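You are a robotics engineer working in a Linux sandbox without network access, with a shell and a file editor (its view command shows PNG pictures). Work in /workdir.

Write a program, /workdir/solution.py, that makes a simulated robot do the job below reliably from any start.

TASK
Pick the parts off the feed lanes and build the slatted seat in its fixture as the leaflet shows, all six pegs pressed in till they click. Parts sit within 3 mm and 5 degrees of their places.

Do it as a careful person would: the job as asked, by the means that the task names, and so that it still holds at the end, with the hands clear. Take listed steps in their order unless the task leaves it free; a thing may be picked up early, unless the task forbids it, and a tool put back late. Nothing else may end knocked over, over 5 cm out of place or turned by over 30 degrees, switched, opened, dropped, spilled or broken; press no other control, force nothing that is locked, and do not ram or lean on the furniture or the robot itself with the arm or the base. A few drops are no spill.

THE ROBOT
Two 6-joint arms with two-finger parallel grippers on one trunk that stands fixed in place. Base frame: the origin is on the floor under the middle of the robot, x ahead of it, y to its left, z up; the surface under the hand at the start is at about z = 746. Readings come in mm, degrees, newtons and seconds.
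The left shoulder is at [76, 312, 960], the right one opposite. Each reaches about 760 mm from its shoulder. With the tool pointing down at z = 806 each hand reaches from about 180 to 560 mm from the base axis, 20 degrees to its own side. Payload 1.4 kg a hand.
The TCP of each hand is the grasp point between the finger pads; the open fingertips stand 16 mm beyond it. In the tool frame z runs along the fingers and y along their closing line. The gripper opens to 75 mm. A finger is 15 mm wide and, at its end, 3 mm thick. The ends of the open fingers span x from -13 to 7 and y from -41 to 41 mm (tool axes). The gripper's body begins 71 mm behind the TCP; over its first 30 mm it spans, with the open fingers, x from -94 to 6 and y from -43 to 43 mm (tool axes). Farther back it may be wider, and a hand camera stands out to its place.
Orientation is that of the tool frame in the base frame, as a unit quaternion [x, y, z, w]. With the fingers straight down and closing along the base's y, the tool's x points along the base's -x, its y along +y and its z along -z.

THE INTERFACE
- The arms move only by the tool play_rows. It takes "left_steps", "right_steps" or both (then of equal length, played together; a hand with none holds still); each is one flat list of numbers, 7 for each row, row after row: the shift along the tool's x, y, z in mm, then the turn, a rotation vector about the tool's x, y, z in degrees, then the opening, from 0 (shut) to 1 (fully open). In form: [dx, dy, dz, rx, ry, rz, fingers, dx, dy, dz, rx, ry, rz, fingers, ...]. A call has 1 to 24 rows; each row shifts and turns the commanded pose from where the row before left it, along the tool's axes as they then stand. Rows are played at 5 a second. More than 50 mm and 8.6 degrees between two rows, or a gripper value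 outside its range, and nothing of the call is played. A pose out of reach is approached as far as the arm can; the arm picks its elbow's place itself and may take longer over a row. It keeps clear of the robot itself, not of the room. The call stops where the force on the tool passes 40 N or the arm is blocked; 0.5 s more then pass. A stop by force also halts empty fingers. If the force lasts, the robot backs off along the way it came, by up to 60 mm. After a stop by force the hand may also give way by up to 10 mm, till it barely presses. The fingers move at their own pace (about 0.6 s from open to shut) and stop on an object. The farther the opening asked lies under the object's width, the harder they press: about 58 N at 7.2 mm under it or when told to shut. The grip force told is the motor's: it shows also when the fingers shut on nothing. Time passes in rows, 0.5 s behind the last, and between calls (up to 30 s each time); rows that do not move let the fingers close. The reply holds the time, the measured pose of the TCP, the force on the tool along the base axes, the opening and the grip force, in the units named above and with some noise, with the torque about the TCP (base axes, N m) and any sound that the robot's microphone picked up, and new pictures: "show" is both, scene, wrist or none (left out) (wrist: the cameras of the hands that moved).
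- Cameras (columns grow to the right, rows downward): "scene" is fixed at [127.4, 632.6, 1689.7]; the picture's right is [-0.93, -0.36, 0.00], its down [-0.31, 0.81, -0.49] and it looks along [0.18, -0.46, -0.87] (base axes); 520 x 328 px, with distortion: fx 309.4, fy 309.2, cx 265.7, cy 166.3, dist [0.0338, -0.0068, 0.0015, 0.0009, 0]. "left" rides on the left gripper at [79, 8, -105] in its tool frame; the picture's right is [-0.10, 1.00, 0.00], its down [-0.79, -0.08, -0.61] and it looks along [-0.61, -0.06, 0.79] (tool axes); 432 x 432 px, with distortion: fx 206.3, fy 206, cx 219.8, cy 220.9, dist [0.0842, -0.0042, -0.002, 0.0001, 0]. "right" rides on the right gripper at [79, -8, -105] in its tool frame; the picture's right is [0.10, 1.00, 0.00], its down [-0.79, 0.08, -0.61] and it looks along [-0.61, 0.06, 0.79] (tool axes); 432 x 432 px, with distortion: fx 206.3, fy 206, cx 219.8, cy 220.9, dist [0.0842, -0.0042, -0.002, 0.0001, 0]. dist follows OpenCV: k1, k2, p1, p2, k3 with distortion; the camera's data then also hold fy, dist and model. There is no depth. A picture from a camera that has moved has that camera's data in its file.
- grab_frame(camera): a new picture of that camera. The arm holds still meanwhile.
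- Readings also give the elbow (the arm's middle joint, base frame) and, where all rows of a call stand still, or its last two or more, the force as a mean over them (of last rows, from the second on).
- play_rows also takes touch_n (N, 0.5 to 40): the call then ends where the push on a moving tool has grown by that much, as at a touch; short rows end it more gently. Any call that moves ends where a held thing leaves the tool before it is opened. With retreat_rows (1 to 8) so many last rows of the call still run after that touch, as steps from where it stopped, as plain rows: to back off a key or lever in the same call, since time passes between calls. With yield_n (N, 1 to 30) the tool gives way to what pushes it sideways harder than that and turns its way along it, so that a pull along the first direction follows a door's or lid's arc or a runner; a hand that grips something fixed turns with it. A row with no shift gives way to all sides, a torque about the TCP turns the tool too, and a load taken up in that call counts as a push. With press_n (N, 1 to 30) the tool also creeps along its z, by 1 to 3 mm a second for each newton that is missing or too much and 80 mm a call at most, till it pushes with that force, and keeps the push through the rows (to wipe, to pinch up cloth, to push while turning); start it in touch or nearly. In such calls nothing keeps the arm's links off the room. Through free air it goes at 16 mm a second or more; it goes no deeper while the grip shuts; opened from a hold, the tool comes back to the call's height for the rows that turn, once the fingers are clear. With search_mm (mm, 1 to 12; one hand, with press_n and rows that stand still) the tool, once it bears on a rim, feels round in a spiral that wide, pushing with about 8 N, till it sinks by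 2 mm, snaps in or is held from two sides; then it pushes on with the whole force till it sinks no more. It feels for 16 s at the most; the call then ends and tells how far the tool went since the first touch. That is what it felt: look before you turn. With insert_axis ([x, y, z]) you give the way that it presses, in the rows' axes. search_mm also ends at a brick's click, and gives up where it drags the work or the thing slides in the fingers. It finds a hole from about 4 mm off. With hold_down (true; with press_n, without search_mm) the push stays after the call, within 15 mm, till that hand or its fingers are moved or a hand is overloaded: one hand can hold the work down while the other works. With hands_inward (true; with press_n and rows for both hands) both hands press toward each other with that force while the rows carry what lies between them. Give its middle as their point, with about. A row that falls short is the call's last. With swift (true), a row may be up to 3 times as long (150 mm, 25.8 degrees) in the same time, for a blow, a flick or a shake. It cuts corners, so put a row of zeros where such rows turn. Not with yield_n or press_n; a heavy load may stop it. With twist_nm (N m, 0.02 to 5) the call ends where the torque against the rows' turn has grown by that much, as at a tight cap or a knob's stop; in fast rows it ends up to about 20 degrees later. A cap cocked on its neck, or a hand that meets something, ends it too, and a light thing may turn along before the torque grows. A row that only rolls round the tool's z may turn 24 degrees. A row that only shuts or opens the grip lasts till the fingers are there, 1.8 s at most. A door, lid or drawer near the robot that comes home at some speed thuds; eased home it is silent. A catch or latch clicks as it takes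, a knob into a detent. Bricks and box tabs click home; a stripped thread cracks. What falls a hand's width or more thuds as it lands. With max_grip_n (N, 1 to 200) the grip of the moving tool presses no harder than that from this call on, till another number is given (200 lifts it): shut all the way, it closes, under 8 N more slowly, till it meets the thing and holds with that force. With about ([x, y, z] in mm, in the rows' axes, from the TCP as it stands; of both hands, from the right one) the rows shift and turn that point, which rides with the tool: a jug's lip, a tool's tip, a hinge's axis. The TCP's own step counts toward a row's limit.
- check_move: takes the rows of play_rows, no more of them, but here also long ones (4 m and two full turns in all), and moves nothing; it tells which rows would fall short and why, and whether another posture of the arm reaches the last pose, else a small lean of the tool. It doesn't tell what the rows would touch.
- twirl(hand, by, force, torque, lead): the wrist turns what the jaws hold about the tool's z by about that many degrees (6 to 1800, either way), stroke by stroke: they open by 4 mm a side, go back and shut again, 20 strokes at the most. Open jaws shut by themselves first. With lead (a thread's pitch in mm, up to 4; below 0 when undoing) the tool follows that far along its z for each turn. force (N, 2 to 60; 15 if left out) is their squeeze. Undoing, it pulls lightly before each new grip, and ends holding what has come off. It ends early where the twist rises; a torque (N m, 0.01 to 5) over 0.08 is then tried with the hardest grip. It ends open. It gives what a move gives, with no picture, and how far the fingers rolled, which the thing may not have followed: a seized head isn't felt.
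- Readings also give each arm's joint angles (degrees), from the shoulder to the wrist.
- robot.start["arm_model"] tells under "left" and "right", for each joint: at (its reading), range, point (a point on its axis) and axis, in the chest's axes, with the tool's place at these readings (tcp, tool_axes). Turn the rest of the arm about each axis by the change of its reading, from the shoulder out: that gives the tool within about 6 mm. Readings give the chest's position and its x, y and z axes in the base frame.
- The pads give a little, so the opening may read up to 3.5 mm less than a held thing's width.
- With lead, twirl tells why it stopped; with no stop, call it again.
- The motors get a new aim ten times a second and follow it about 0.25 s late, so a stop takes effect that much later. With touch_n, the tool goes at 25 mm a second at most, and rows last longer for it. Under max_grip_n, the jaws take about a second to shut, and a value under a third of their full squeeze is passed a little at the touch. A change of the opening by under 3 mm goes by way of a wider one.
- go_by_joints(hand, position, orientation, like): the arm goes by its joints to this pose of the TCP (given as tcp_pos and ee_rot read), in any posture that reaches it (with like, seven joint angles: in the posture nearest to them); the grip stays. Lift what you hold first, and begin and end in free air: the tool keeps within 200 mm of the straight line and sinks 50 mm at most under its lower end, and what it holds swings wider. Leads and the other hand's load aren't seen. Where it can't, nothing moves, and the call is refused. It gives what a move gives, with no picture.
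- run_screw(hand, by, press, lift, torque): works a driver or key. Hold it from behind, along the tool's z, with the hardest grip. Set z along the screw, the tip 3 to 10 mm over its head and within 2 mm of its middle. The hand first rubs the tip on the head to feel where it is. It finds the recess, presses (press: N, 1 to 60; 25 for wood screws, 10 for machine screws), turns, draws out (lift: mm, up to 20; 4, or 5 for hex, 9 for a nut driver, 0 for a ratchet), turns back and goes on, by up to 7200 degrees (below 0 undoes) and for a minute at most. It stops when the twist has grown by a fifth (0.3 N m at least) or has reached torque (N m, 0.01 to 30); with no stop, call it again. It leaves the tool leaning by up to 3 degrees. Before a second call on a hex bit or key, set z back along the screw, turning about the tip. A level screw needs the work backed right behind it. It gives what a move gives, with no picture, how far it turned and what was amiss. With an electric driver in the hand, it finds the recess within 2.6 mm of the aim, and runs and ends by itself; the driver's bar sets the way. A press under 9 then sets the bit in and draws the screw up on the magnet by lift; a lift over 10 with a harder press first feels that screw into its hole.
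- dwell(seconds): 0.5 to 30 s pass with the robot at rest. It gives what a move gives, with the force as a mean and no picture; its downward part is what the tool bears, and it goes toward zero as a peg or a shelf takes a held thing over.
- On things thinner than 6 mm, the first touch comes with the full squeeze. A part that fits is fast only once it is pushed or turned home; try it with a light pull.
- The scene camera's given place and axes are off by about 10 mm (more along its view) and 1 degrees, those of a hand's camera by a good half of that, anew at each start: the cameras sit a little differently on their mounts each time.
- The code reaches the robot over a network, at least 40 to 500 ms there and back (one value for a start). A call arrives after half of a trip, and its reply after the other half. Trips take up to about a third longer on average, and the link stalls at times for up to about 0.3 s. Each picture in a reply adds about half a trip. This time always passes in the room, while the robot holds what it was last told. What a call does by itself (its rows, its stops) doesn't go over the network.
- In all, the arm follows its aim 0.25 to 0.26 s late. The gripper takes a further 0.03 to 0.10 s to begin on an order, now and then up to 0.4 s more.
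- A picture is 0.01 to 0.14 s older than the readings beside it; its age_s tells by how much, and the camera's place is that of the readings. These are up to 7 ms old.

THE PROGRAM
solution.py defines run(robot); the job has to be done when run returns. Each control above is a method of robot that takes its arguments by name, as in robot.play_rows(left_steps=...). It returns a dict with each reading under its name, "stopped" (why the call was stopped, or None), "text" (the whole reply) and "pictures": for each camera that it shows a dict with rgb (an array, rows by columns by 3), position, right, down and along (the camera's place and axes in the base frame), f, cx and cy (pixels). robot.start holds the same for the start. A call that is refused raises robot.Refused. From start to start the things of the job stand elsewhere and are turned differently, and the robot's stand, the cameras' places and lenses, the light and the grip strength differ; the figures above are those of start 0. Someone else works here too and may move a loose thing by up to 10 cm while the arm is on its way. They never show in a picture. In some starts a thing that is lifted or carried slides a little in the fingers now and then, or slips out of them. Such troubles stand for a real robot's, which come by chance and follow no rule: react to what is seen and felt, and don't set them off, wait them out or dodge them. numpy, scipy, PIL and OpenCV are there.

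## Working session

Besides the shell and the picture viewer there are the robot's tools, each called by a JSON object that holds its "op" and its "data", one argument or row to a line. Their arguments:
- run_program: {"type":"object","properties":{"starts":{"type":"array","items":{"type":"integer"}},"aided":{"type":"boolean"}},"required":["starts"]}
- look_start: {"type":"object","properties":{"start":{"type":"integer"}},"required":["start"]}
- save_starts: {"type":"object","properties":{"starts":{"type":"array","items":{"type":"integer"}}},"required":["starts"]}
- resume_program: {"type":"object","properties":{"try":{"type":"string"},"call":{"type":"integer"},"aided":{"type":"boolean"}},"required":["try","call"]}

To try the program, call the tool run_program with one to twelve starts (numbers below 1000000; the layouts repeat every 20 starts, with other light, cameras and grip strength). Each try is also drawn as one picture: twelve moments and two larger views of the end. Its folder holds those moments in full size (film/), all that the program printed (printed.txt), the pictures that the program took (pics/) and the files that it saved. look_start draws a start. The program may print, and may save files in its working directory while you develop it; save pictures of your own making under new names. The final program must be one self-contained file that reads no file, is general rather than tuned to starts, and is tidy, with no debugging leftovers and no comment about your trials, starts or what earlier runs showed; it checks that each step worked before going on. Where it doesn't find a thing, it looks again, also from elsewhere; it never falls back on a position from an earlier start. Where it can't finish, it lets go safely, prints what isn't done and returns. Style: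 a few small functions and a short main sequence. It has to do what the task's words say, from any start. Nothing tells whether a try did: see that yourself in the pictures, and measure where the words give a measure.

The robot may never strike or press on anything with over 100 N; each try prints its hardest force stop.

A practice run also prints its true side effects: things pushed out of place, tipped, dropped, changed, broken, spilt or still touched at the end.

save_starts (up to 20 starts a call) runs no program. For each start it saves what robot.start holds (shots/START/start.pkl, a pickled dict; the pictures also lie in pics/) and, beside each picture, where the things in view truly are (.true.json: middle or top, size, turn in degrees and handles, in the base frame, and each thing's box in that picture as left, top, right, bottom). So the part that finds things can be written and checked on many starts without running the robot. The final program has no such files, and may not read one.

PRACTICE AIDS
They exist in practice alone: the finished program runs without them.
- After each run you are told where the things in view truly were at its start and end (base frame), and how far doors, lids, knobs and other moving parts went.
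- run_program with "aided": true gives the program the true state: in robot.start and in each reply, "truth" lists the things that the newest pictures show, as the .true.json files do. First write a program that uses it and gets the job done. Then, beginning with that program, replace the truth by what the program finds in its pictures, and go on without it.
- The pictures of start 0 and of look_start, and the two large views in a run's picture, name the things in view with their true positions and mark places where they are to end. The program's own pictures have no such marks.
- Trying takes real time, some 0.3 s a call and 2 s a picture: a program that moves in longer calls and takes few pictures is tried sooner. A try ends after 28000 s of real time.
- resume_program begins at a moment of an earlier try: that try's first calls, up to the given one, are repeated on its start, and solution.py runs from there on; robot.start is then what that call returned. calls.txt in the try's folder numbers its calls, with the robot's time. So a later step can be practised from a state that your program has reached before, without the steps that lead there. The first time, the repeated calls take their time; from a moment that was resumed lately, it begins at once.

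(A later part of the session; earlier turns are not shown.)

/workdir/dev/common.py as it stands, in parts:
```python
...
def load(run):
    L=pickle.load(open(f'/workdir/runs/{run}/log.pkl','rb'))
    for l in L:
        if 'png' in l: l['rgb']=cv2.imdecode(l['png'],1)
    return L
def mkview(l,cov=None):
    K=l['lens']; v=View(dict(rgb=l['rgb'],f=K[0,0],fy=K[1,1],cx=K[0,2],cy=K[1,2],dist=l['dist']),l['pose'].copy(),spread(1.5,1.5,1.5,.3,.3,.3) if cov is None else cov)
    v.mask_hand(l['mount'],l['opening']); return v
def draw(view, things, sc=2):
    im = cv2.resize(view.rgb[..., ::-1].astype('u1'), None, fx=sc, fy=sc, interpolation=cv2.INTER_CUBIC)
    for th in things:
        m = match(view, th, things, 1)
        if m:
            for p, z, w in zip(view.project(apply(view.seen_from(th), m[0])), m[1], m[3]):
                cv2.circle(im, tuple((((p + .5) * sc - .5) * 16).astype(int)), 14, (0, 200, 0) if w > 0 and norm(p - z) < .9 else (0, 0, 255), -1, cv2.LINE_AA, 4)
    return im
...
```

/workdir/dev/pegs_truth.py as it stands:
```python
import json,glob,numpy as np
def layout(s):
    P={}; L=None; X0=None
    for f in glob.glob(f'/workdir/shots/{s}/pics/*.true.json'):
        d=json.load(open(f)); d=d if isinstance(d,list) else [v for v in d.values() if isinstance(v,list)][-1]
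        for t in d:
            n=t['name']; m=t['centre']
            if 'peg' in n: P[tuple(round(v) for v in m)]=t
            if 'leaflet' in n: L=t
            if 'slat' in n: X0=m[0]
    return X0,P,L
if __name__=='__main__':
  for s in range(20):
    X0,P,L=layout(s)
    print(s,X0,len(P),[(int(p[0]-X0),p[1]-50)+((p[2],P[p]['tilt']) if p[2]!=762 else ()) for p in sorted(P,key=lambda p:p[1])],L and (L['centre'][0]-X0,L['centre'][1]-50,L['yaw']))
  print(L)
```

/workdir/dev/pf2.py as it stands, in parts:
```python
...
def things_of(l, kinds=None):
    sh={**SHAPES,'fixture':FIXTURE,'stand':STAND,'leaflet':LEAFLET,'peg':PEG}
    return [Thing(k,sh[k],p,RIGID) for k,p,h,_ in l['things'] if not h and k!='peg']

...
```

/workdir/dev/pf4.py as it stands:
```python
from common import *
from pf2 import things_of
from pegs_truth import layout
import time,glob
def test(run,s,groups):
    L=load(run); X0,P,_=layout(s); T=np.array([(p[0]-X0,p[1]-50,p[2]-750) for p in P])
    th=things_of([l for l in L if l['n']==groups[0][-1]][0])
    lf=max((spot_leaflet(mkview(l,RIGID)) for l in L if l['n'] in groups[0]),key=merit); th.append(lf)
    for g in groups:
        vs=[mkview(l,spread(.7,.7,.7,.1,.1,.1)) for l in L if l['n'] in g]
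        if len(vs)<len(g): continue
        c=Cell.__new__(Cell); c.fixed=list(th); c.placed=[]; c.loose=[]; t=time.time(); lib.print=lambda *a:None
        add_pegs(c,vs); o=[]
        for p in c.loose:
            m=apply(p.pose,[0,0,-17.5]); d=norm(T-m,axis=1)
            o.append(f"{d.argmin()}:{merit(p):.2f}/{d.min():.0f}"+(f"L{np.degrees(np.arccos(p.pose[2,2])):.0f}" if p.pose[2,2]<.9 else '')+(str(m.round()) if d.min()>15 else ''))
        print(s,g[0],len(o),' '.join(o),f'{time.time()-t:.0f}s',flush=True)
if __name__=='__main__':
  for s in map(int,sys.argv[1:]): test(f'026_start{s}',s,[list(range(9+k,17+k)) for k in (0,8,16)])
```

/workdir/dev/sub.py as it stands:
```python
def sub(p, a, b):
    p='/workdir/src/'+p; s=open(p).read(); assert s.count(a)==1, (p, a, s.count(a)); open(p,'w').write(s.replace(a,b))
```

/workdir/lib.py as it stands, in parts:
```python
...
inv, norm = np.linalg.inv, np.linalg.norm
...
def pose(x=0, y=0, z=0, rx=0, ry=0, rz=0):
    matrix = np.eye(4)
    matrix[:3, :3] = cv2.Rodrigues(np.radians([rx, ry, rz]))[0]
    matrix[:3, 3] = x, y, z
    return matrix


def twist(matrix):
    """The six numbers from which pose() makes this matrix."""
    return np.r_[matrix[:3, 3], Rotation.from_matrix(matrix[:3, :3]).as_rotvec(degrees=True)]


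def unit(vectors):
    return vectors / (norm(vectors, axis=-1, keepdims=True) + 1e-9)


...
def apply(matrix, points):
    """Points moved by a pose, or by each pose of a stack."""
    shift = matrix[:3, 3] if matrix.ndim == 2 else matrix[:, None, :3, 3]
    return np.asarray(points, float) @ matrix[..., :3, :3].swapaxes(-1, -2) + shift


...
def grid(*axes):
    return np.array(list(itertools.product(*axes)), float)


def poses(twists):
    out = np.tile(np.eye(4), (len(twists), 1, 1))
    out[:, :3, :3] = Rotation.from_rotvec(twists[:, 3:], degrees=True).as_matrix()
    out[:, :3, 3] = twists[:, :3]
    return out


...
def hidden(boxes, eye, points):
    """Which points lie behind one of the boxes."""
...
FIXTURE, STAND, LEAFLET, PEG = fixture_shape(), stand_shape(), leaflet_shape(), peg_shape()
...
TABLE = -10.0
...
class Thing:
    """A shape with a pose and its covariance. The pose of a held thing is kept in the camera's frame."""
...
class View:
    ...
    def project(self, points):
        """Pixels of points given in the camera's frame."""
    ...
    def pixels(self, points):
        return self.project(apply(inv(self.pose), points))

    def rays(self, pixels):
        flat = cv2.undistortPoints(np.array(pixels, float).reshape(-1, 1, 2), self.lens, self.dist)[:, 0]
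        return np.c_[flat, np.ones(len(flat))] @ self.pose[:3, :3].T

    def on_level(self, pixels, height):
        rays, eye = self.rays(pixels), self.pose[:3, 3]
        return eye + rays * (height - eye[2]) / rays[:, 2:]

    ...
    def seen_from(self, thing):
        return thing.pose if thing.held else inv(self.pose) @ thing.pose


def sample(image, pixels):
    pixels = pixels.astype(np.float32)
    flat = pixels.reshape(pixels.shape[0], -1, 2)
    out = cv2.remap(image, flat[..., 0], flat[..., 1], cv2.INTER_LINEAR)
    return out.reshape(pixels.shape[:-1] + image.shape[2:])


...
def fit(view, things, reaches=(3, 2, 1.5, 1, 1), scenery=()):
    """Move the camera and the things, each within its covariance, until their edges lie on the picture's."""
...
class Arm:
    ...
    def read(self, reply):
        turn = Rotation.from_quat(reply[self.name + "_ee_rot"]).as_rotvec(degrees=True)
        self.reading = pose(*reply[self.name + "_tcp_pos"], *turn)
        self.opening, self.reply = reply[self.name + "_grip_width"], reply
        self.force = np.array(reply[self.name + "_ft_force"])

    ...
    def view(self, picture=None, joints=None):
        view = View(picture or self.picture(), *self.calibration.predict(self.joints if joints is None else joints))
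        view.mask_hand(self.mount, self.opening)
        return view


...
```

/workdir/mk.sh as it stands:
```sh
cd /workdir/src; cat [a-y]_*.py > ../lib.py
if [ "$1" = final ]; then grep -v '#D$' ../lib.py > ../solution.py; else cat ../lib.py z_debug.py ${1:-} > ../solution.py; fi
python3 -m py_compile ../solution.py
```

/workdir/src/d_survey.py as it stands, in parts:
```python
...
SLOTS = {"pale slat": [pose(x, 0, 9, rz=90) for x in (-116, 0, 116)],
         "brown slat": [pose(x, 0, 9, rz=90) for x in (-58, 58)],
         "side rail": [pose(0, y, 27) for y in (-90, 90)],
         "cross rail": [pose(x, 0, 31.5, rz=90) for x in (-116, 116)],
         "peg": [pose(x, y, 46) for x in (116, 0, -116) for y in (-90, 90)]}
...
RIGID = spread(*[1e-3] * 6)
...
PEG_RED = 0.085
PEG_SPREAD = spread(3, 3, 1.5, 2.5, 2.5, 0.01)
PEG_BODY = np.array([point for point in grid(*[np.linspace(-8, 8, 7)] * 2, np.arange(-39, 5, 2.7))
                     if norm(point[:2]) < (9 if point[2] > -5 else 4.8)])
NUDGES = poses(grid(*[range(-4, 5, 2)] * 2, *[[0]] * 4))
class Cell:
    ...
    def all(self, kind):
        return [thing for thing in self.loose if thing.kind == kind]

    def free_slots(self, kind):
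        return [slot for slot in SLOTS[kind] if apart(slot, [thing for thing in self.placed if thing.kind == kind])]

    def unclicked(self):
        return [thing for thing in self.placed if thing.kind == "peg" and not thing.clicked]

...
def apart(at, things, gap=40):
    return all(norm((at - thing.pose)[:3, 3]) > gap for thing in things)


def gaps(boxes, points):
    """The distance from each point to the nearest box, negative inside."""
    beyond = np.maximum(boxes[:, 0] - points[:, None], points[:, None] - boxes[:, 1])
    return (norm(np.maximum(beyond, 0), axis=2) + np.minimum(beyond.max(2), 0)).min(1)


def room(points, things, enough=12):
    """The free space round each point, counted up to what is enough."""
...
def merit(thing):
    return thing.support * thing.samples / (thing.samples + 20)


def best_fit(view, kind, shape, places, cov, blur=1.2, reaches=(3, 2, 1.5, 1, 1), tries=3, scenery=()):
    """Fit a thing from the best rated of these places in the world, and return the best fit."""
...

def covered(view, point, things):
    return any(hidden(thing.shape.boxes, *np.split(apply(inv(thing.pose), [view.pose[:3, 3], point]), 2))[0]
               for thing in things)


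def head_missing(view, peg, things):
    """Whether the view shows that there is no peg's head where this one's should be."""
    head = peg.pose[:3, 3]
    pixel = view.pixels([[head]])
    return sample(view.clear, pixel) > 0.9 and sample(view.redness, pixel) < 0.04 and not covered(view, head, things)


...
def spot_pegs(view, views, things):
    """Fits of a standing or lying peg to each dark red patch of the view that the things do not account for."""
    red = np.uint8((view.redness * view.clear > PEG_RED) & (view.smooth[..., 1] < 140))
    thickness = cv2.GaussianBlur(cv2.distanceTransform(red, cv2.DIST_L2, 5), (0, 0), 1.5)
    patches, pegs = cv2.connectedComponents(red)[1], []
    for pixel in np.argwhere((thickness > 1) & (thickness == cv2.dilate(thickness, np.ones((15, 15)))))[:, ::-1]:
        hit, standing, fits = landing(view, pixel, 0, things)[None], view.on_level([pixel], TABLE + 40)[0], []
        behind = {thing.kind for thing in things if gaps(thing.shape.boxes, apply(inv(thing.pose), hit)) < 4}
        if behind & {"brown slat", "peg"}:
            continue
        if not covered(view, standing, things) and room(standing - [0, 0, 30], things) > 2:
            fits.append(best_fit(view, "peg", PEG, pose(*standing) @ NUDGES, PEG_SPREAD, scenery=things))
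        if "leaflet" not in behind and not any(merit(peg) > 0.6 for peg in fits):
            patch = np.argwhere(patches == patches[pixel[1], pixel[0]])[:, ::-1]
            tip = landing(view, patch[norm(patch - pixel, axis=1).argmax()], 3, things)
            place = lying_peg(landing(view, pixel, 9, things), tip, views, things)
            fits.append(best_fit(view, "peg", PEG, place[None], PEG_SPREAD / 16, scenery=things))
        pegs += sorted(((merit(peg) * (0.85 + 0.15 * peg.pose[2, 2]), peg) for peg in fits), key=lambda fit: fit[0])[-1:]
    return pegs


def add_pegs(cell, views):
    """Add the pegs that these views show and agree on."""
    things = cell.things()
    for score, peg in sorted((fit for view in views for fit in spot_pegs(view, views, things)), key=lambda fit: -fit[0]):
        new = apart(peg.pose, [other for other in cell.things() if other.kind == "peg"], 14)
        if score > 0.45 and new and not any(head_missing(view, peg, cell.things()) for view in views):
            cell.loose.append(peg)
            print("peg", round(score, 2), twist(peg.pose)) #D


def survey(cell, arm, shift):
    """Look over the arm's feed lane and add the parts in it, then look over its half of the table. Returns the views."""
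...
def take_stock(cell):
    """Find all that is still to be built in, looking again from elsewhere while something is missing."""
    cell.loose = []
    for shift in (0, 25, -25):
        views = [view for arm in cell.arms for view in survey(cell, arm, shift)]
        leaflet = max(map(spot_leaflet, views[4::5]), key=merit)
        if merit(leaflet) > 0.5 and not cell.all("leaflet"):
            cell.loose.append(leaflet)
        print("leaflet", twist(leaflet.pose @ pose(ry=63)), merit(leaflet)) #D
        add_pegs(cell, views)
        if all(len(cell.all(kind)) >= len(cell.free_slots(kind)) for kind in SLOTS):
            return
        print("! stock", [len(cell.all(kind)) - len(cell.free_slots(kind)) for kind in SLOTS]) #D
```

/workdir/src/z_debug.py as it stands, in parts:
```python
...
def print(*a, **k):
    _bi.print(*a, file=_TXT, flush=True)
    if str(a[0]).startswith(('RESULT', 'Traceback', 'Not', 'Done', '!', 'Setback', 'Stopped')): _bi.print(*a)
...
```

```bash
cd /workdir/dev && cat > pf5.py <<'E'
from pf4 import *
def add_pegs(cell, views):
    things = cell.things()
    for score, peg,i in sorted(((*fit,i) for i,view in enumerate(views) for fit in spot_pegs(view, views, things)), key=lambda fit: -fit[0]):
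        new = apart(peg.pose, [other for other in cell.things() if other.kind == "peg"], 14)
        if score > 0.38 and new:
            h=peg.pose[:3,3]
            ev=[(j,int(norm(v.pose[:3,3]-h)),round(float(sample(v.redness,v.pixels([[h]]))[0,0]),2)) for j,v in enumerate(views) if sample(v.clear,v.pixels([[h]]))>.9 and not covered(v,h,cell.things())]
            print('   ',i,round(score,2),h.round(),np.degrees(np.arccos(peg.pose[2,2])).round(),ev)
            if score>.45: cell.loose.append(peg)
import pf4; pf4.add_pegs=add_pegs
for a in sys.argv[1:]:
    s,k=map(int,a.split(',')); test(f'026_start{s}',s,[list(range(9+k,17+k))])
E
(python3 pf5.py 8,16 13,0 15,0 > o1.txt &  python3 pf5.py 18,8 17,0 19,0 > o2.txt; wait); cat o1.txt; echo; cat o2.txt
```

```text
    3 0.75 [ 249. -183.   30.] 0.0 [(2, 325, 0.13), (3, 282, 0.14), (4, 606, 0.12)]
    4 0.74 [ 205. -168.   30.] 1.0 [(3, 249, 0.09), (4, 568, 0.11)]
    3 0.62 [247. -79.  30.] 0.0 [(2, 383, 0.08), (3, 287, 0.11), (5, 611, 0.1), (7, 378, 0.12)]
    2 0.6 [ 213. -243.   30.] 1.0 [(2, 277, 0.12), (3, 270, 0.1)]
    5 0.38 [136.  51.  10.] 64.0 [(0, 551, 0.1), (1, 619, 0.1), (5, 478, 0.13), (7, 265, 0.13)]
8 25 4 4:0.75/2 5:0.74/2 2:0.62/2 1:0.60/3 15s
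    7 0.8 [277. 312.  29.] 2.0 [(0, 791, 0.06), (1, 865, 0.07), (4, 500, 0.11), (6, 295, 0.15), (7, 363, 0.14)]
    2 0.78 [ 234. -228.   29.] 2.0 [(2, 279, 0.13), (3, 293, 0.1)]
    3 0.75 [ 268. -145.   29.] 1.0 [(2, 327, 0.13), (3, 293, 0.13), (4, 585, 0.12), (7, 370, 0.12)]
    4 0.73 [172. -46.  29.] 0.0 [(1, 538, 0.07), (3, 233, 0.12), (4, 466, 0.11), (7, 260, 0.11)]
    7 0.71 [229. 232.  30.] 0.0 [(0, 703, 0.07), (1, 776, 0.08), (4, 446, 0.03), (6, 261, 0.12), (7, 289, 0.14)]
    2 0.5 [ 144. -121.   12.] 60.0 [(0, 439, 0.09), (2, 289, 0.09), (3, 228, 0.12)]
13 9 6 1:0.80/2 4:0.78/1 2:0.75/1 5:0.73/1 0:0.71/2 3:0.54/1L60 20s
    2 0.8 [ 240. -185.   29.] 2.0 [(0, 468, 0.1), (1, 498, 0.08), (2, 285, 0.13), (3, 268, 0.12)]
    3 0.77 [193. -44.  29.] 2.0 [(1, 544, 0.07), (3, 229, 0.11), (7, 257, 0.13)]
    2 0.77 [ 230. -293.   30.] 0.0 [(1, 454, 0.04), (2, 261, 0.14), (3, 310, 0.1)]
    7 0.73 [192. 131.  30.] 3.0 [(0, 601, 0.09), (1, 671, 0.09), (6, 268, 0.06), (7, 214, 0.15)]
    3 0.71 [ 202. -176.   30.] 2.0 [(2, 264, 0.06), (3, 237, 0.12)]
    6 0.67 [251.  74.  30.] 1.0 [(1, 659, 0.06), (3, 320, 0.09), (6, 333, 0.09), (7, 253, 0.1)]
    7 0.52 [ 317. -191.   31.] 1.0 [(2, 337, 0.07), (7, 420, 0.08)]
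    3 0.46 [325. 138.  29.] 3.0 [(1, 748, 0.08), (3, 408, 0.15), (6, 347, 0.02), (7, 313, 0.04)]
    6 0.39 [320. 114.  30.] 0.0 [(1, 728, 0.04), (3, 391, 0.05), (6, 354, 0.06), (7, 306, 0.05)]
15 9 8 1:0.80/1 0:0.77/1 3:0.77/1 2:0.73/1 1:0.71/39[ 203. -176.   13.] 4:0.67/2 1:0.52/76[ 317. -191.   13.] 4:0.46/97[325. 137.  12.] 31s

    2 0.77 [ 292. -288.   30.] 1.0 [(2, 302, 0.11)]
    2 0.75 [ 259. -153.   29.] 2.0 [(0, 475, 0.11), (2, 284, 0.15), (3, 282, 0.12), (7, 321, 0.12)]
    7 0.71 [ 193. -151.   30.] 2.0 [(2, 246, 0.02), (3, 242, 0.13)]
    2 0.68 [ 219. -223.   30.] 0.0 [(2, 248, 0.16)]
    2 0.48 [ 224. -305.   30.] 1.0 [(1, 431, 0.03), (2, 262, 0.15)]
18 17 5 1:0.77/1 0:0.75/0 0:0.71/65[ 194. -152.   12.] 3:0.68/1 2:0.48/0 8s
    7 0.81 [266. 230.  30.] 2.0 [(0, 706, 0.07), (1, 780, 0.07), (6, 284, 0.12), (7, 300, 0.12)]
    7 0.78 [242. 180.  30.] 2.0 [(0, 656, 0.1), (1, 728, 0.09), (6, 282, 0.11), (7, 266, 0.13)]
    2 0.77 [ 226. -162.   30.] 0.0 [(0, 454, 0.0), (2, 279, 0.12), (3, 258, 0.13)]
    3 0.68 [ 215. -268.   30.] 0.0 [(2, 249, 0.12), (3, 298, 0.1)]
    7 0.64 [246. -89.  31.] 1.0 [(0, 496, 0.07), (2, 327, 0.12), (3, 262, 0.12), (7, 320, 0.09)]
    6 0.63 [210. 298.  30.] 0.0 [(6, 242, 0.11)]
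17 9 6 0:0.81/1 1:0.79/1 3:0.77/1 4:0.68/1 5:0.64/5 2:0.63/2 15s
    2 0.8 [ 261. -157.   29.] 2.0 [(2, 310, 0.12), (3, 277, 0.11), (7, 376, 0.12)]
    3 0.75 [160.  66.  30.] 2.0 [(0, 539, 0.1), (1, 606, 0.09), (3, 261, 0.1), (7, 212, 0.13)]
    3 0.75 [161.  13.  29.] 2.0 [(0, 505, 0.11), (1, 568, 0.1), (3, 232, 0.13), (7, 228, 0.15)]
    7 0.73 [159. -29.  29.] 2.0 [(1, 537, 0.12), (3, 214, 0.15), (7, 247, 0.13)]
    2 0.72 [ 227. -212.   29.] 0.0 [(1, 479, 0.02), (2, 271, 0.12), (3, 270, 0.1)]
    7 0.63 [192. 181.  30.] 1.0 [(0, 640, 0.09), (1, 713, 0.08)]
19 9 6 4:0.80/2 2:0.75/1 0:0.75/0 3:0.73/1 5:0.72/1 1:0.63/2 19s
```

```bash
cd /workdir/dev && python3 - <<'E'
from sub import sub
sub('d_survey.py','''def covered(view, point, things):
    return any(hidden(thing.shape.boxes, *np.split(apply(inv(thing.pose), [view.pose[:3, 3], point]), 2))[0]
               for thing in things)


def head_missing(view, peg, things):
    """Whether the view shows that there is no peg's head where this one's should be."""
    head = peg.pose[:3, 3]
    pixel = view.pixels([[head]])
    return sample(view.clear, pixel) > 0.9 and sample(view.redness, pixel) < 0.04 and not covered(view, head, things)
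''','''def covered(view, points, things):
    """Whether one of the points is hidden behind one of the things."""
    points = np.vstack([view.pose[:3, 3], points])
    return any(hidden(thing.shape.boxes, *np.split(apply(inv(thing.pose), points), [1])).any() for thing in things)


def head_missing(view, peg, things):
    """Whether the view shows, from near by, that there is no peg's head where this one's should be."""
    head = peg.pose[:3, 3] + grid((-3, 3), (-3, 3), [0])
    pixels = view.pixels([head])
    in_sight = norm(head[0] - view.pose[:3, 3]) < 400 and sample(view.clear, pixels).min() > 0.9
    return in_sight and sample(view.redness, pixels).max() < 0.05 and not covered(view, head, things)
''')
sub('d_survey.py','place[None], PEG_SPREAD / 16','place[None], PEG_SPREAD / 3')
sub('d_survey.py','''def add_pegs(cell, views):
    """Add the pegs that these views show and agree on."""
    things = cell.things()
''','''def add_pegs(cell, views, least):
    """Add the missing pegs, as far as these views show them with at least that score and agree on them."""
    things = cell.things()
''')
sub('d_survey.py','''        if score > 0.45 and new and not any(head_missing(view, peg, cell.things()) for view in views):''','''        if score > least and new and cell.missing("peg") and not any(head_missing(view, peg, cell.things()) for view in views):''')
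sub('d_survey.py','''    def unclicked(self):''','''    def missing(self, kind):
        return len(self.all(kind)) < len(self.free_slots(kind))

    def unclicked(self):''')
sub('d_survey.py','''    for shift in (0, 25, -25):
        views = [view for arm in cell.arms for view in survey(cell, arm, shift)]''','''    for shift, least in ((0, 0.55), (25, 0.5), (-25, 0.38)):
        views = [view for arm in cell.arms for view in survey(cell, arm, shift)]''')
sub('d_survey.py','''        add_pegs(cell, views)
        if all(len(cell.all(kind)) >= len(cell.free_slots(kind)) for kind in SLOTS):''','''        add_pegs(cell, views, least)
        if not any(map(cell.missing, SLOTS)):''')
s=open('pf4.py').read().replace('add_pegs(c,vs)','add_pegs(c,vs,0.38)'); open('pf4.py','w').write(s)
E
cd .. && sh mk.sh && cd dev && (python3 pf4.py 8 13 7 15 > o1.txt &  python3 pf4.py 18 16 17 19 > o2.txt; wait); cat o1.txt; echo; cat o2.txt
```

```text
8 9 5 4:0.78/2 3:0.72/2L70 1:0.63/2 2:0.56/3 5:0.54/1 18s
8 17 5 5:0.77/1 4:0.77/1 1:0.73/1 3:0.76/3L71 2:0.58/2 17s
8 25 5 4:0.75/2 5:0.74/2 2:0.62/2 1:0.60/3 3:0.47/12L64 14s
13 9 6 1:0.80/2 4:0.78/1 2:0.75/1 5:0.73/1 0:0.71/2 3:0.58/1L59 18s
13 17 6 1:0.79/1 2:0.78/1 4:0.76/1 0:0.76/1 5:0.74/2 3:0.49/3L55 13s
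13 25 6 1:0.78/1 2:0.77/1 5:0.76/1 4:0.76/2 0:0.67/2 3:0.42/82L39[ 133. -196.   40.] 19s
7 9 6 2:0.81/1 4:0.81/1 3:0.80/2 0:0.79/3 1:0.73/1 0:0.56/54[212. 245.  12.] 14s
15 9 6 1:0.80/1 0:0.77/1 3:0.77/1 2:0.73/1 1:0.71/39[ 203. -176.   13.] 4:0.67/2 30s

18 9 6 0:0.80/0 1:0.78/1 2:0.68/1 3:0.68/2 0:0.53/65[ 194. -152.   12.] 3:0.41/92L28[ 133. -204.   39.] 13s
18 17 6 1:0.77/1 0:0.75/0 0:0.71/65[ 194. -152.   12.] 3:0.68/1 2:0.48/0 3:0.43/94L35[ 132. -203.   42.] 6s
18 25 5 1:0.81/1 0:0.77/1 0:0.76/66[ 193. -151.   12.] 2:0.64/2 3:0.63/1 16s
16 9 6 2:0.79/3 1:0.75/4 4:0.73/0 0:0.66/2 3:0.63/1 1:0.61/226[ 206. -285.   12.] 17s
17 9 6 0:0.81/1 1:0.79/1 3:0.77/1 4:0.68/1 5:0.64/5 2:0.63/2 15s
19 9 6 4:0.80/2 2:0.75/1 0:0.75/0 3:0.73/1 5:0.72/1 1:0.63/2 20s
```

```bash
cd /workdir/dev && cat > pf6.py <<'E'
from pf4 import *
out=[]
for s,k,c in ((8,16,(135,51,10)),(8,0,(135,51,10)),(13,16,(144,-121,10)),(13,8,(144,-121,10))):
    L=load(f'026_start{s}'); th=things_of([l for l in L if l['n']==16][0])
    vs=[mkview(l,RIGID) for l in L if l['n']-k in range(9,17)]
    row=[]
    for i,v in enumerate(vs):
        p=v.pixels([c])[0]
        if norm(v.pose[:3,3]-c)<330 and sample(v.clear,p[None,None])>.9 and not covered(v,np.array(c),th):
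            o=lib.best_fit; fits=[]
            def bf(view,kind,shape,places,*a,**kw):
                r=o(view,kind,shape,places,*a,**kw)
                if norm(view.pixels([r.pose[:3,3]])[0]-p)<25: fits.append((places,r))
                return r
            lib.best_fit=bf; spot_pegs(v,vs,th); lib.best_fit=o
            for places,r in fits:
                print(s,k,i,len(places),twist(places[0]).round(),twist(r.pose).round(),round(r.support,2),r.samples)
                if len(places)==1:
                  for pp in (places[0],r.pose):
                    im=draw(v,[Thing('peg',PEG,pp,RIGID)],4); x,y=(p*4).astype(int); im=cv2.copyMakeBorder(im,160,160,160,160,0)[y:y+320,x:x+320]; row.append(im)
    row=row[:4]; out.append(np.hstack(row+[np.zeros((320,320,3),'u1')]*(4-len(row))))
cv2.imwrite('../v/a.png',np.vstack(out))
E
python3 pf6.py
```

```text
8 16 7 1 [136.  51.  10.  36. -54.  31.] [136.  51.  10.  36. -54.  30.] 0.43 64
8 0 3 1 [135.  51.  11.   3. -66.  -1.] [135.  51.  11.   4. -68.  -0.] 0.36 88
8 0 7 1 [135.  52.  10.   1. -69.   1.] [135.  51.  10.   1. -70.   1.] 0.88 91
13 16 2 1 [ 131. -125.   36.    9.  -27.   -3.] [ 132. -123.   37.    9.  -28.   -3.] 0.38 45
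13 16 3 1 [ 131. -125.   38.    8.  -24.   10.] [ 131. -125.   38.    8.  -24.   10.] 0.58 19
13 8 2 1 [ 144. -123.   15.  -22.  -51.    1.] [ 144. -123.   15.  -23.  -50.    1.] 0.6 93
13 8 2 1 [ 146. -124.   16.    8.   71.   27.] [ 146. -123.   17.    8.   71.   27.] 0.27 44
```

View /workdir/v/a.png

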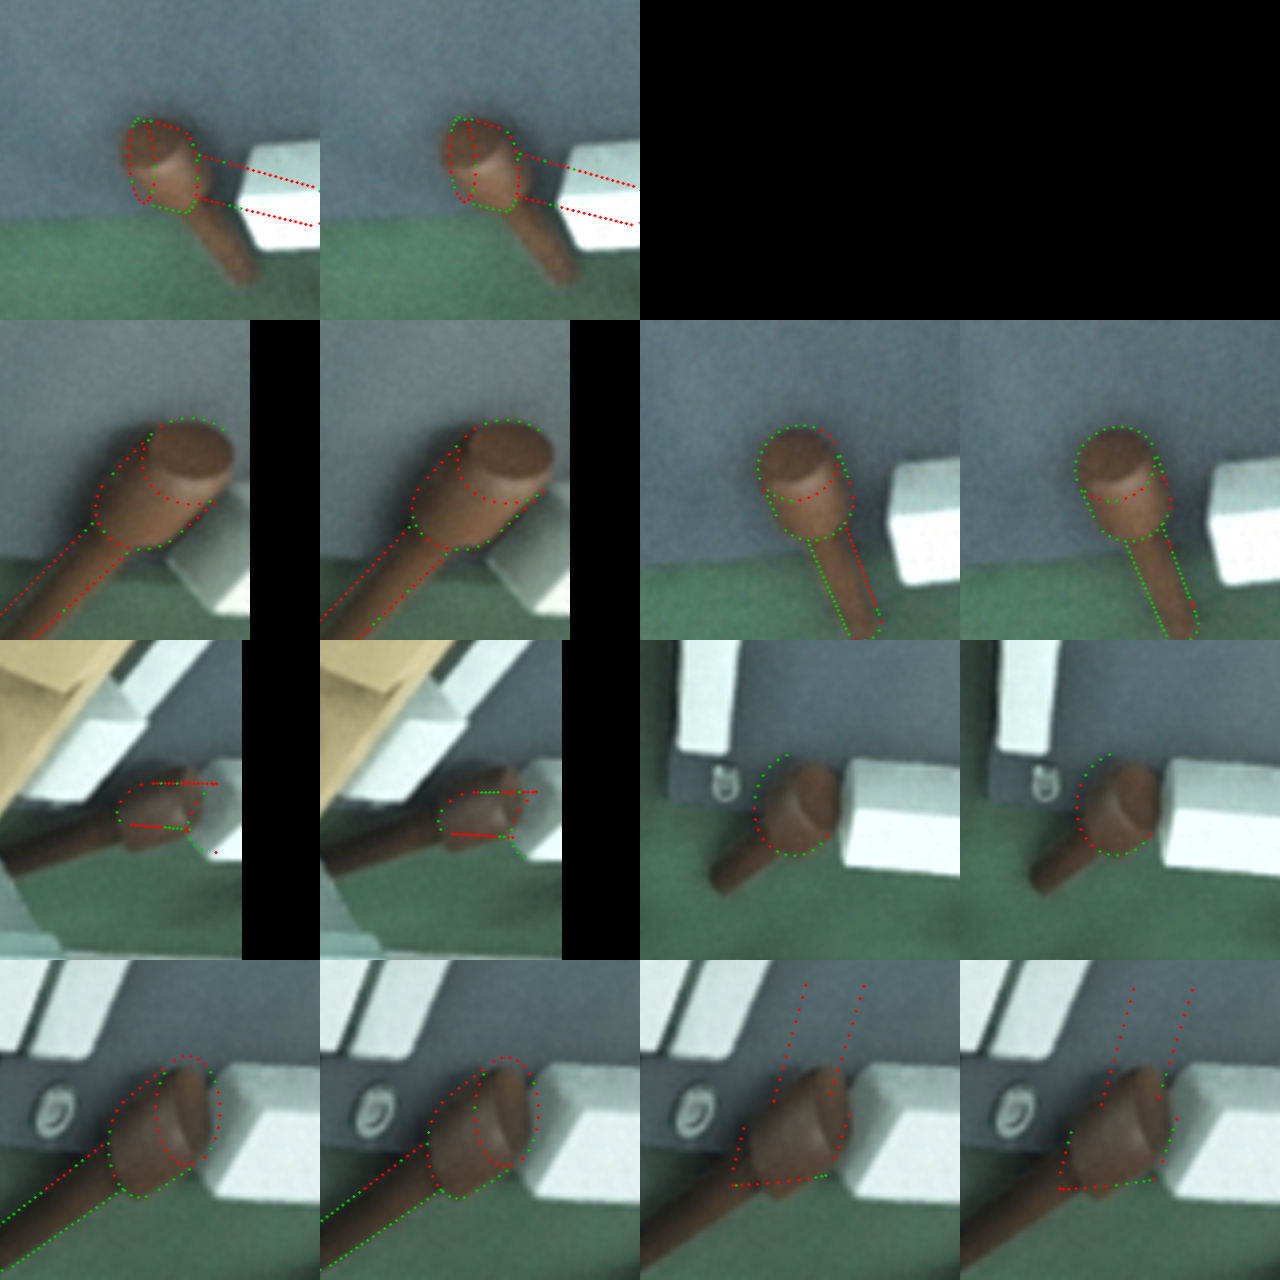

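```bash
cd /workdir/dev && cat > pp.py <<'E'
from common import *
out=[]
for run in ('024_start11','025_start11','026_start13','026_start15','026_start7'):
    L=load(run)
    for l in L:
        v=mkview(l)
        for k,p,h,sup in l['things']:
            if k=='peg':
                t=Thing(k,PEG,p,RIGID,h); c=v.seen_from(t)
                px=v.project(c[None,:3,3])[0]
                if norm(c[:3,3])<185 and c[2,3]>50 and 40<px.min() and px.max()<390 and sup>.6:
                    x,y=(px*5).astype(int); a=cv2.resize(l['rgb'][...,::-1],None,fx=5,fy=5,interpolation=cv2.INTER_CUBIC); b=draw(v,[t],5)
                    cr=lambda im:cv2.copyMakeBorder(im,200,200,200,200,0)[y+20:y+340,x+100:x+300]
                    im=np.hstack([cr(a),cr(b)]).copy(); cv2.putText(im,f"{run} {l['n']} {h} {norm(c[:3,3]):.0f} {sup:.2f}",(2,14),0,.5,(0,255,0)); out.append(im)
print(len(out)); out=out[::max(1,len(out)//12)][:12]; out+=[out[0]*0]*(12-len(out))
cv2.imwrite('../v/a.png',np.vstack([np.hstack(out[k:k+4]) for k in (0,4,8)]))
E
python3 pp.py; grep -h -m2 -A8 '"peg' ../shots/8/pics/*scene.true.json | head -30
```

```text
21
```

View /workdir/v/a.png

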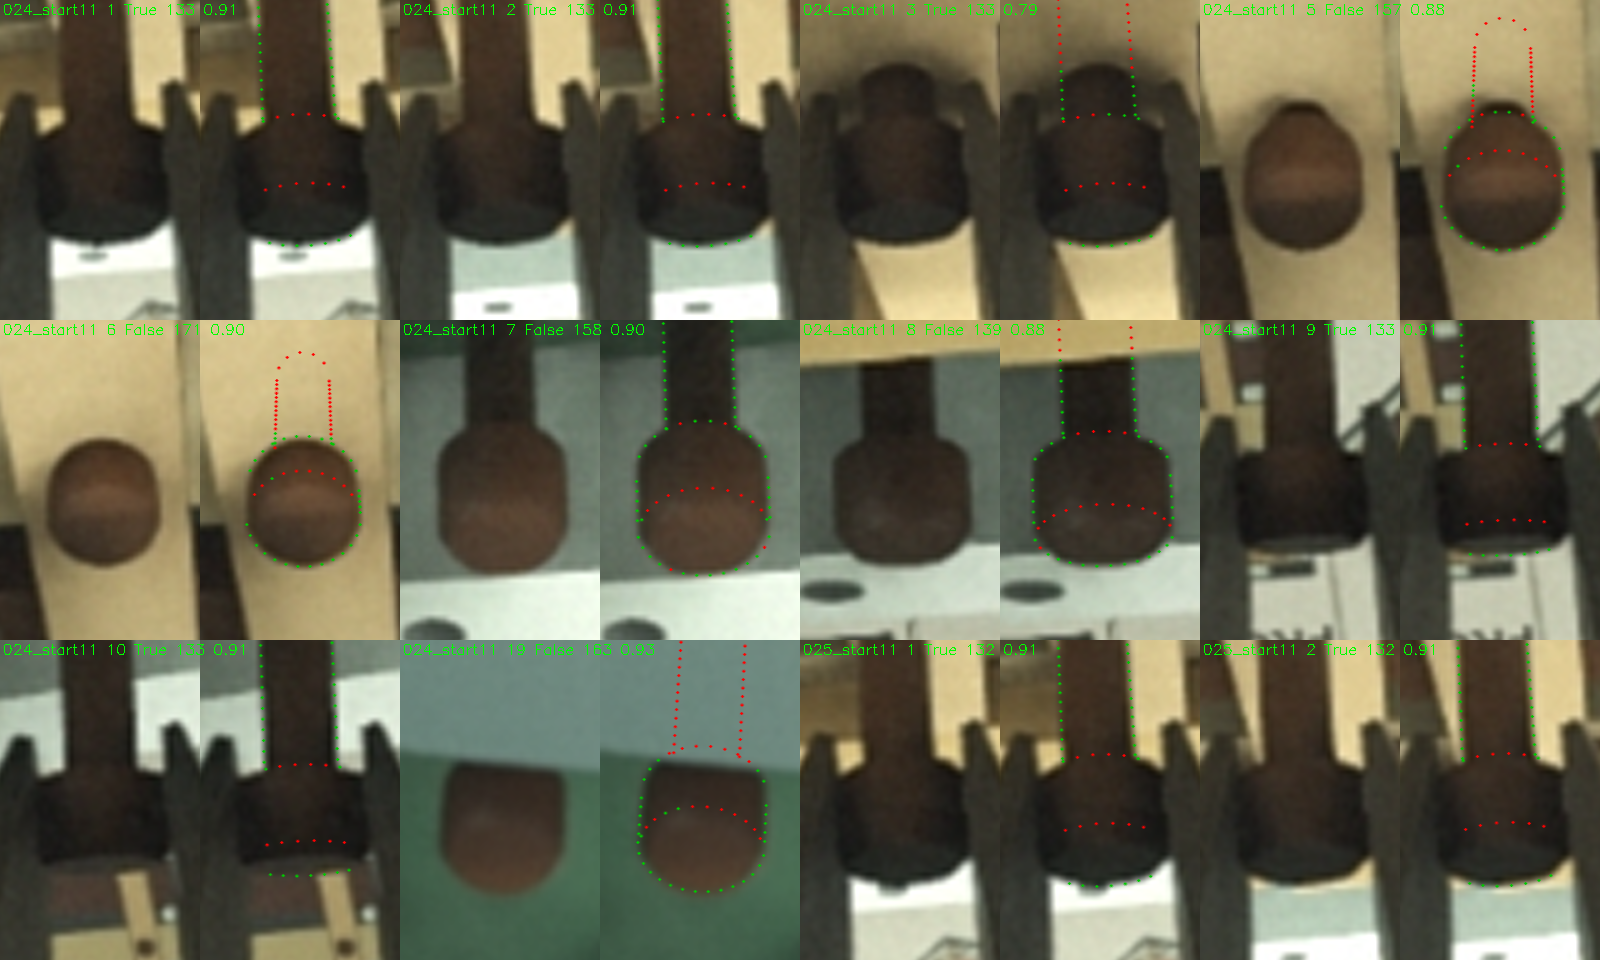

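```bash
cd /workdir/dev && python3 - <<'E'
from sub import sub
s=open('/workdir/src/d_survey.py').read()
a=s.index('def head_missing('); b=s.index('def add_pegs(')
new='''def in_sight(view, points, things):
    """Whether the view shows all these points, and from near by."""
    near = norm(points[0] - view.pose[:3, 3]) < 400
    return near and sample(view.clear, view.pixels([points])).min() > 0.9 and not covered(view, points, things)


def head_missing(view, peg, things):
    """Whether the view shows that there is no peg's head where this one's should be."""
    head = peg.pose[:3, 3] + grid((-3, 3), (-3, 3), [0])
    return sample(view.redness, view.pixels([head])).max() < 0.05 and in_sight(view, head, things)


def landing(view, pixel, gap, things):
    """The first point on the pixel's ray that comes that near to anything."""
    ray = view.pose[:3, 3] + unit(view.rays([pixel])) * np.arange(60, 600, 1.5)[:, None]
    return ray[np.argmax(room(ray, things) < gap)]


def red_cover(view, places):
    """How well a peg at each of these places would fill a red patch of the view."""
    pixels = view.project(apply(inv(view.pose) @ places, PEG_BODY))
    red = np.clip(sample(view.redness, pixels) / 0.06 - 1, -1, 1) * sample(view.clear, pixels)
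    return red.mean(1) * np.sqrt(norm(pixels - pixels.mean(1, keepdims=True), axis=2).mean(1))


def lying_peg(head, views, things):
    """Search for the pose of a peg that lies with its head about there and best fills the red patches of the views."""
    views, rng = [view for view in views if in_sight(view, head[None], things)], np.random.default_rng(0)
    places = np.array([pose(*head, rz=turn) @ pose(ry=tilt) for turn in range(0, 360, 6) for tilt in (60, 72, 84)])
    for size in (4, 4, 3, 2, 1, 0):
        free = room(apply(places, [[0, 0, 0], [0, 0, -37]]), things, 16)
        score = sum(red_cover(view, places) for view in views) - abs(free - [9, 4]) @ [0.15, 0.15]
        steps = size * rng.normal(size=(400, 6)) * [1, 1, 1, 2, 2, 0]
        places = np.tile(places[np.argsort(-score)[:20]], (20, 1, 1)) @ poses(steps)
    return places[:3]


def spot_pegs(view, views, things):
    """Fits of a standing or lying peg to each dark red patch of the view that the things do not account for."""
    red, pegs = np.uint8((view.redness * view.clear > PEG_RED) & (view.smooth[..., 1] < 140)), []
    thickness = cv2.GaussianBlur(cv2.distanceTransform(red, cv2.DIST_L2, 5), (0, 0), 1.5)
    for pixel in np.argwhere((thickness > 1) & (thickness == cv2.dilate(thickness, np.ones((15, 15)))))[:, ::-1]:
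        hit, standing, fits = landing(view, pixel, 0, things)[None], view.on_level([pixel], TABLE + 40)[0], []
        behind = {thing.kind for thing in things if gaps(thing.shape.boxes, apply(inv(thing.pose), hit)) < 4}
        if behind & {"brown slat", "peg"} or norm(standing - view.pose[:3, 3]) > 400:
            continue
        if not covered(view, standing, things) and room(standing - [0, 0, 30], things) > 2:
            fits.append(best_fit(view, "peg", PEG, pose(*standing) @ NUDGES, PEG_SPREAD, scenery=things))
        if "leaflet" not in behind and not any(merit(peg) > 0.6 for peg in fits):
            places = lying_peg(landing(view, pixel, 9, things), views, things)
            fits.append(best_fit(view, "peg", PEG, places, PEG_SPREAD / 3, scenery=things))
        pegs += sorted(((merit(peg) * (0.85 + 0.15 * peg.pose[2, 2]), peg) for peg in fits), key=lambda fit: fit[0])[-1:]
    return pegs


'''
open('/workdir/src/d_survey.py','w').write(s[:a]+new+s[b:])
E
cd .. && sh mk.sh && cd dev && (python3 pf4.py 8 13 7 15 > o1.txt &  python3 pf4.py 18 16 17 19 > o2.txt; wait); cat o1.txt; echo; cat o2.txt
```

```text
8 9 5 4:0.78/2 3:0.77/3L71 1:0.63/2 2:0.56/3 5:0.54/1 4s
8 17 5 5:0.77/1 4:0.77/1 1:0.73/1 3:0.74/4L67 2:0.58/2 3s
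8 25 5 4:0.75/2 2:0.62/2 3:0.68/5L68 5:0.61/1 1:0.60/3 3s
13 9 6 1:0.80/2 4:0.78/1 2:0.75/1 5:0.71/0 0:0.71/2 3:0.62/1L61 3s
13 17 6 1:0.79/1 2:0.78/1 4:0.76/1 0:0.76/1 5:0.71/1 3:0.56/2L65 4s
13 25 6 1:0.78/1 2:0.77/1 5:0.76/1 4:0.76/2 0:0.67/2 3:0.65/2L63 5s
7 9 6 2:0.81/1 4:0.81/1 3:0.80/2 0:0.79/3 1:0.73/1 0:0.56/54[212. 245.  12.] 3s
15 9 6 1:0.80/1 0:0.77/1 3:0.77/1 2:0.73/1 1:0.71/39[ 203. -176.   13.] 4:0.67/2 3s

18 9 5 0:0.80/0 1:0.78/1 2:0.68/1 3:0.68/2 0:0.53/65[ 194. -152.   12.] 5s
18 17 5 1:0.77/1 0:0.75/0 0:0.71/65[ 194. -152.   12.] 3:0.68/1 2:0.48/0 2s
18 25 5 1:0.81/1 0:0.77/1 0:0.72/65[ 194. -152.   12.] 2:0.64/2 3:0.63/1 5s
16 9 6 2:0.79/3 4:0.73/0 1:0.68/3 0:0.66/2 3:0.63/1 1:0.61/226[ 206. -285.   12.] 5s
17 9 6 0:0.81/1 1:0.79/1 3:0.77/1 4:0.68/1 5:0.64/5 2:0.63/2 5s
19 9 6 4:0.80/2 2:0.75/1 0:0.75/0 3:0.73/1 5:0.72/1 1:0.63/2 3s
```

```bash
cd /workdir/dev && python3 - <<'E'
from sub import sub
sub('d_survey.py','((0, 0.55), (25, 0.5), (-25, 0.38))','((0, 0.52), (25, 0.48), (-25, 0.42))')
E
cd .. && sh mk.sh x_probe.txt
```

```text
(no output)
```

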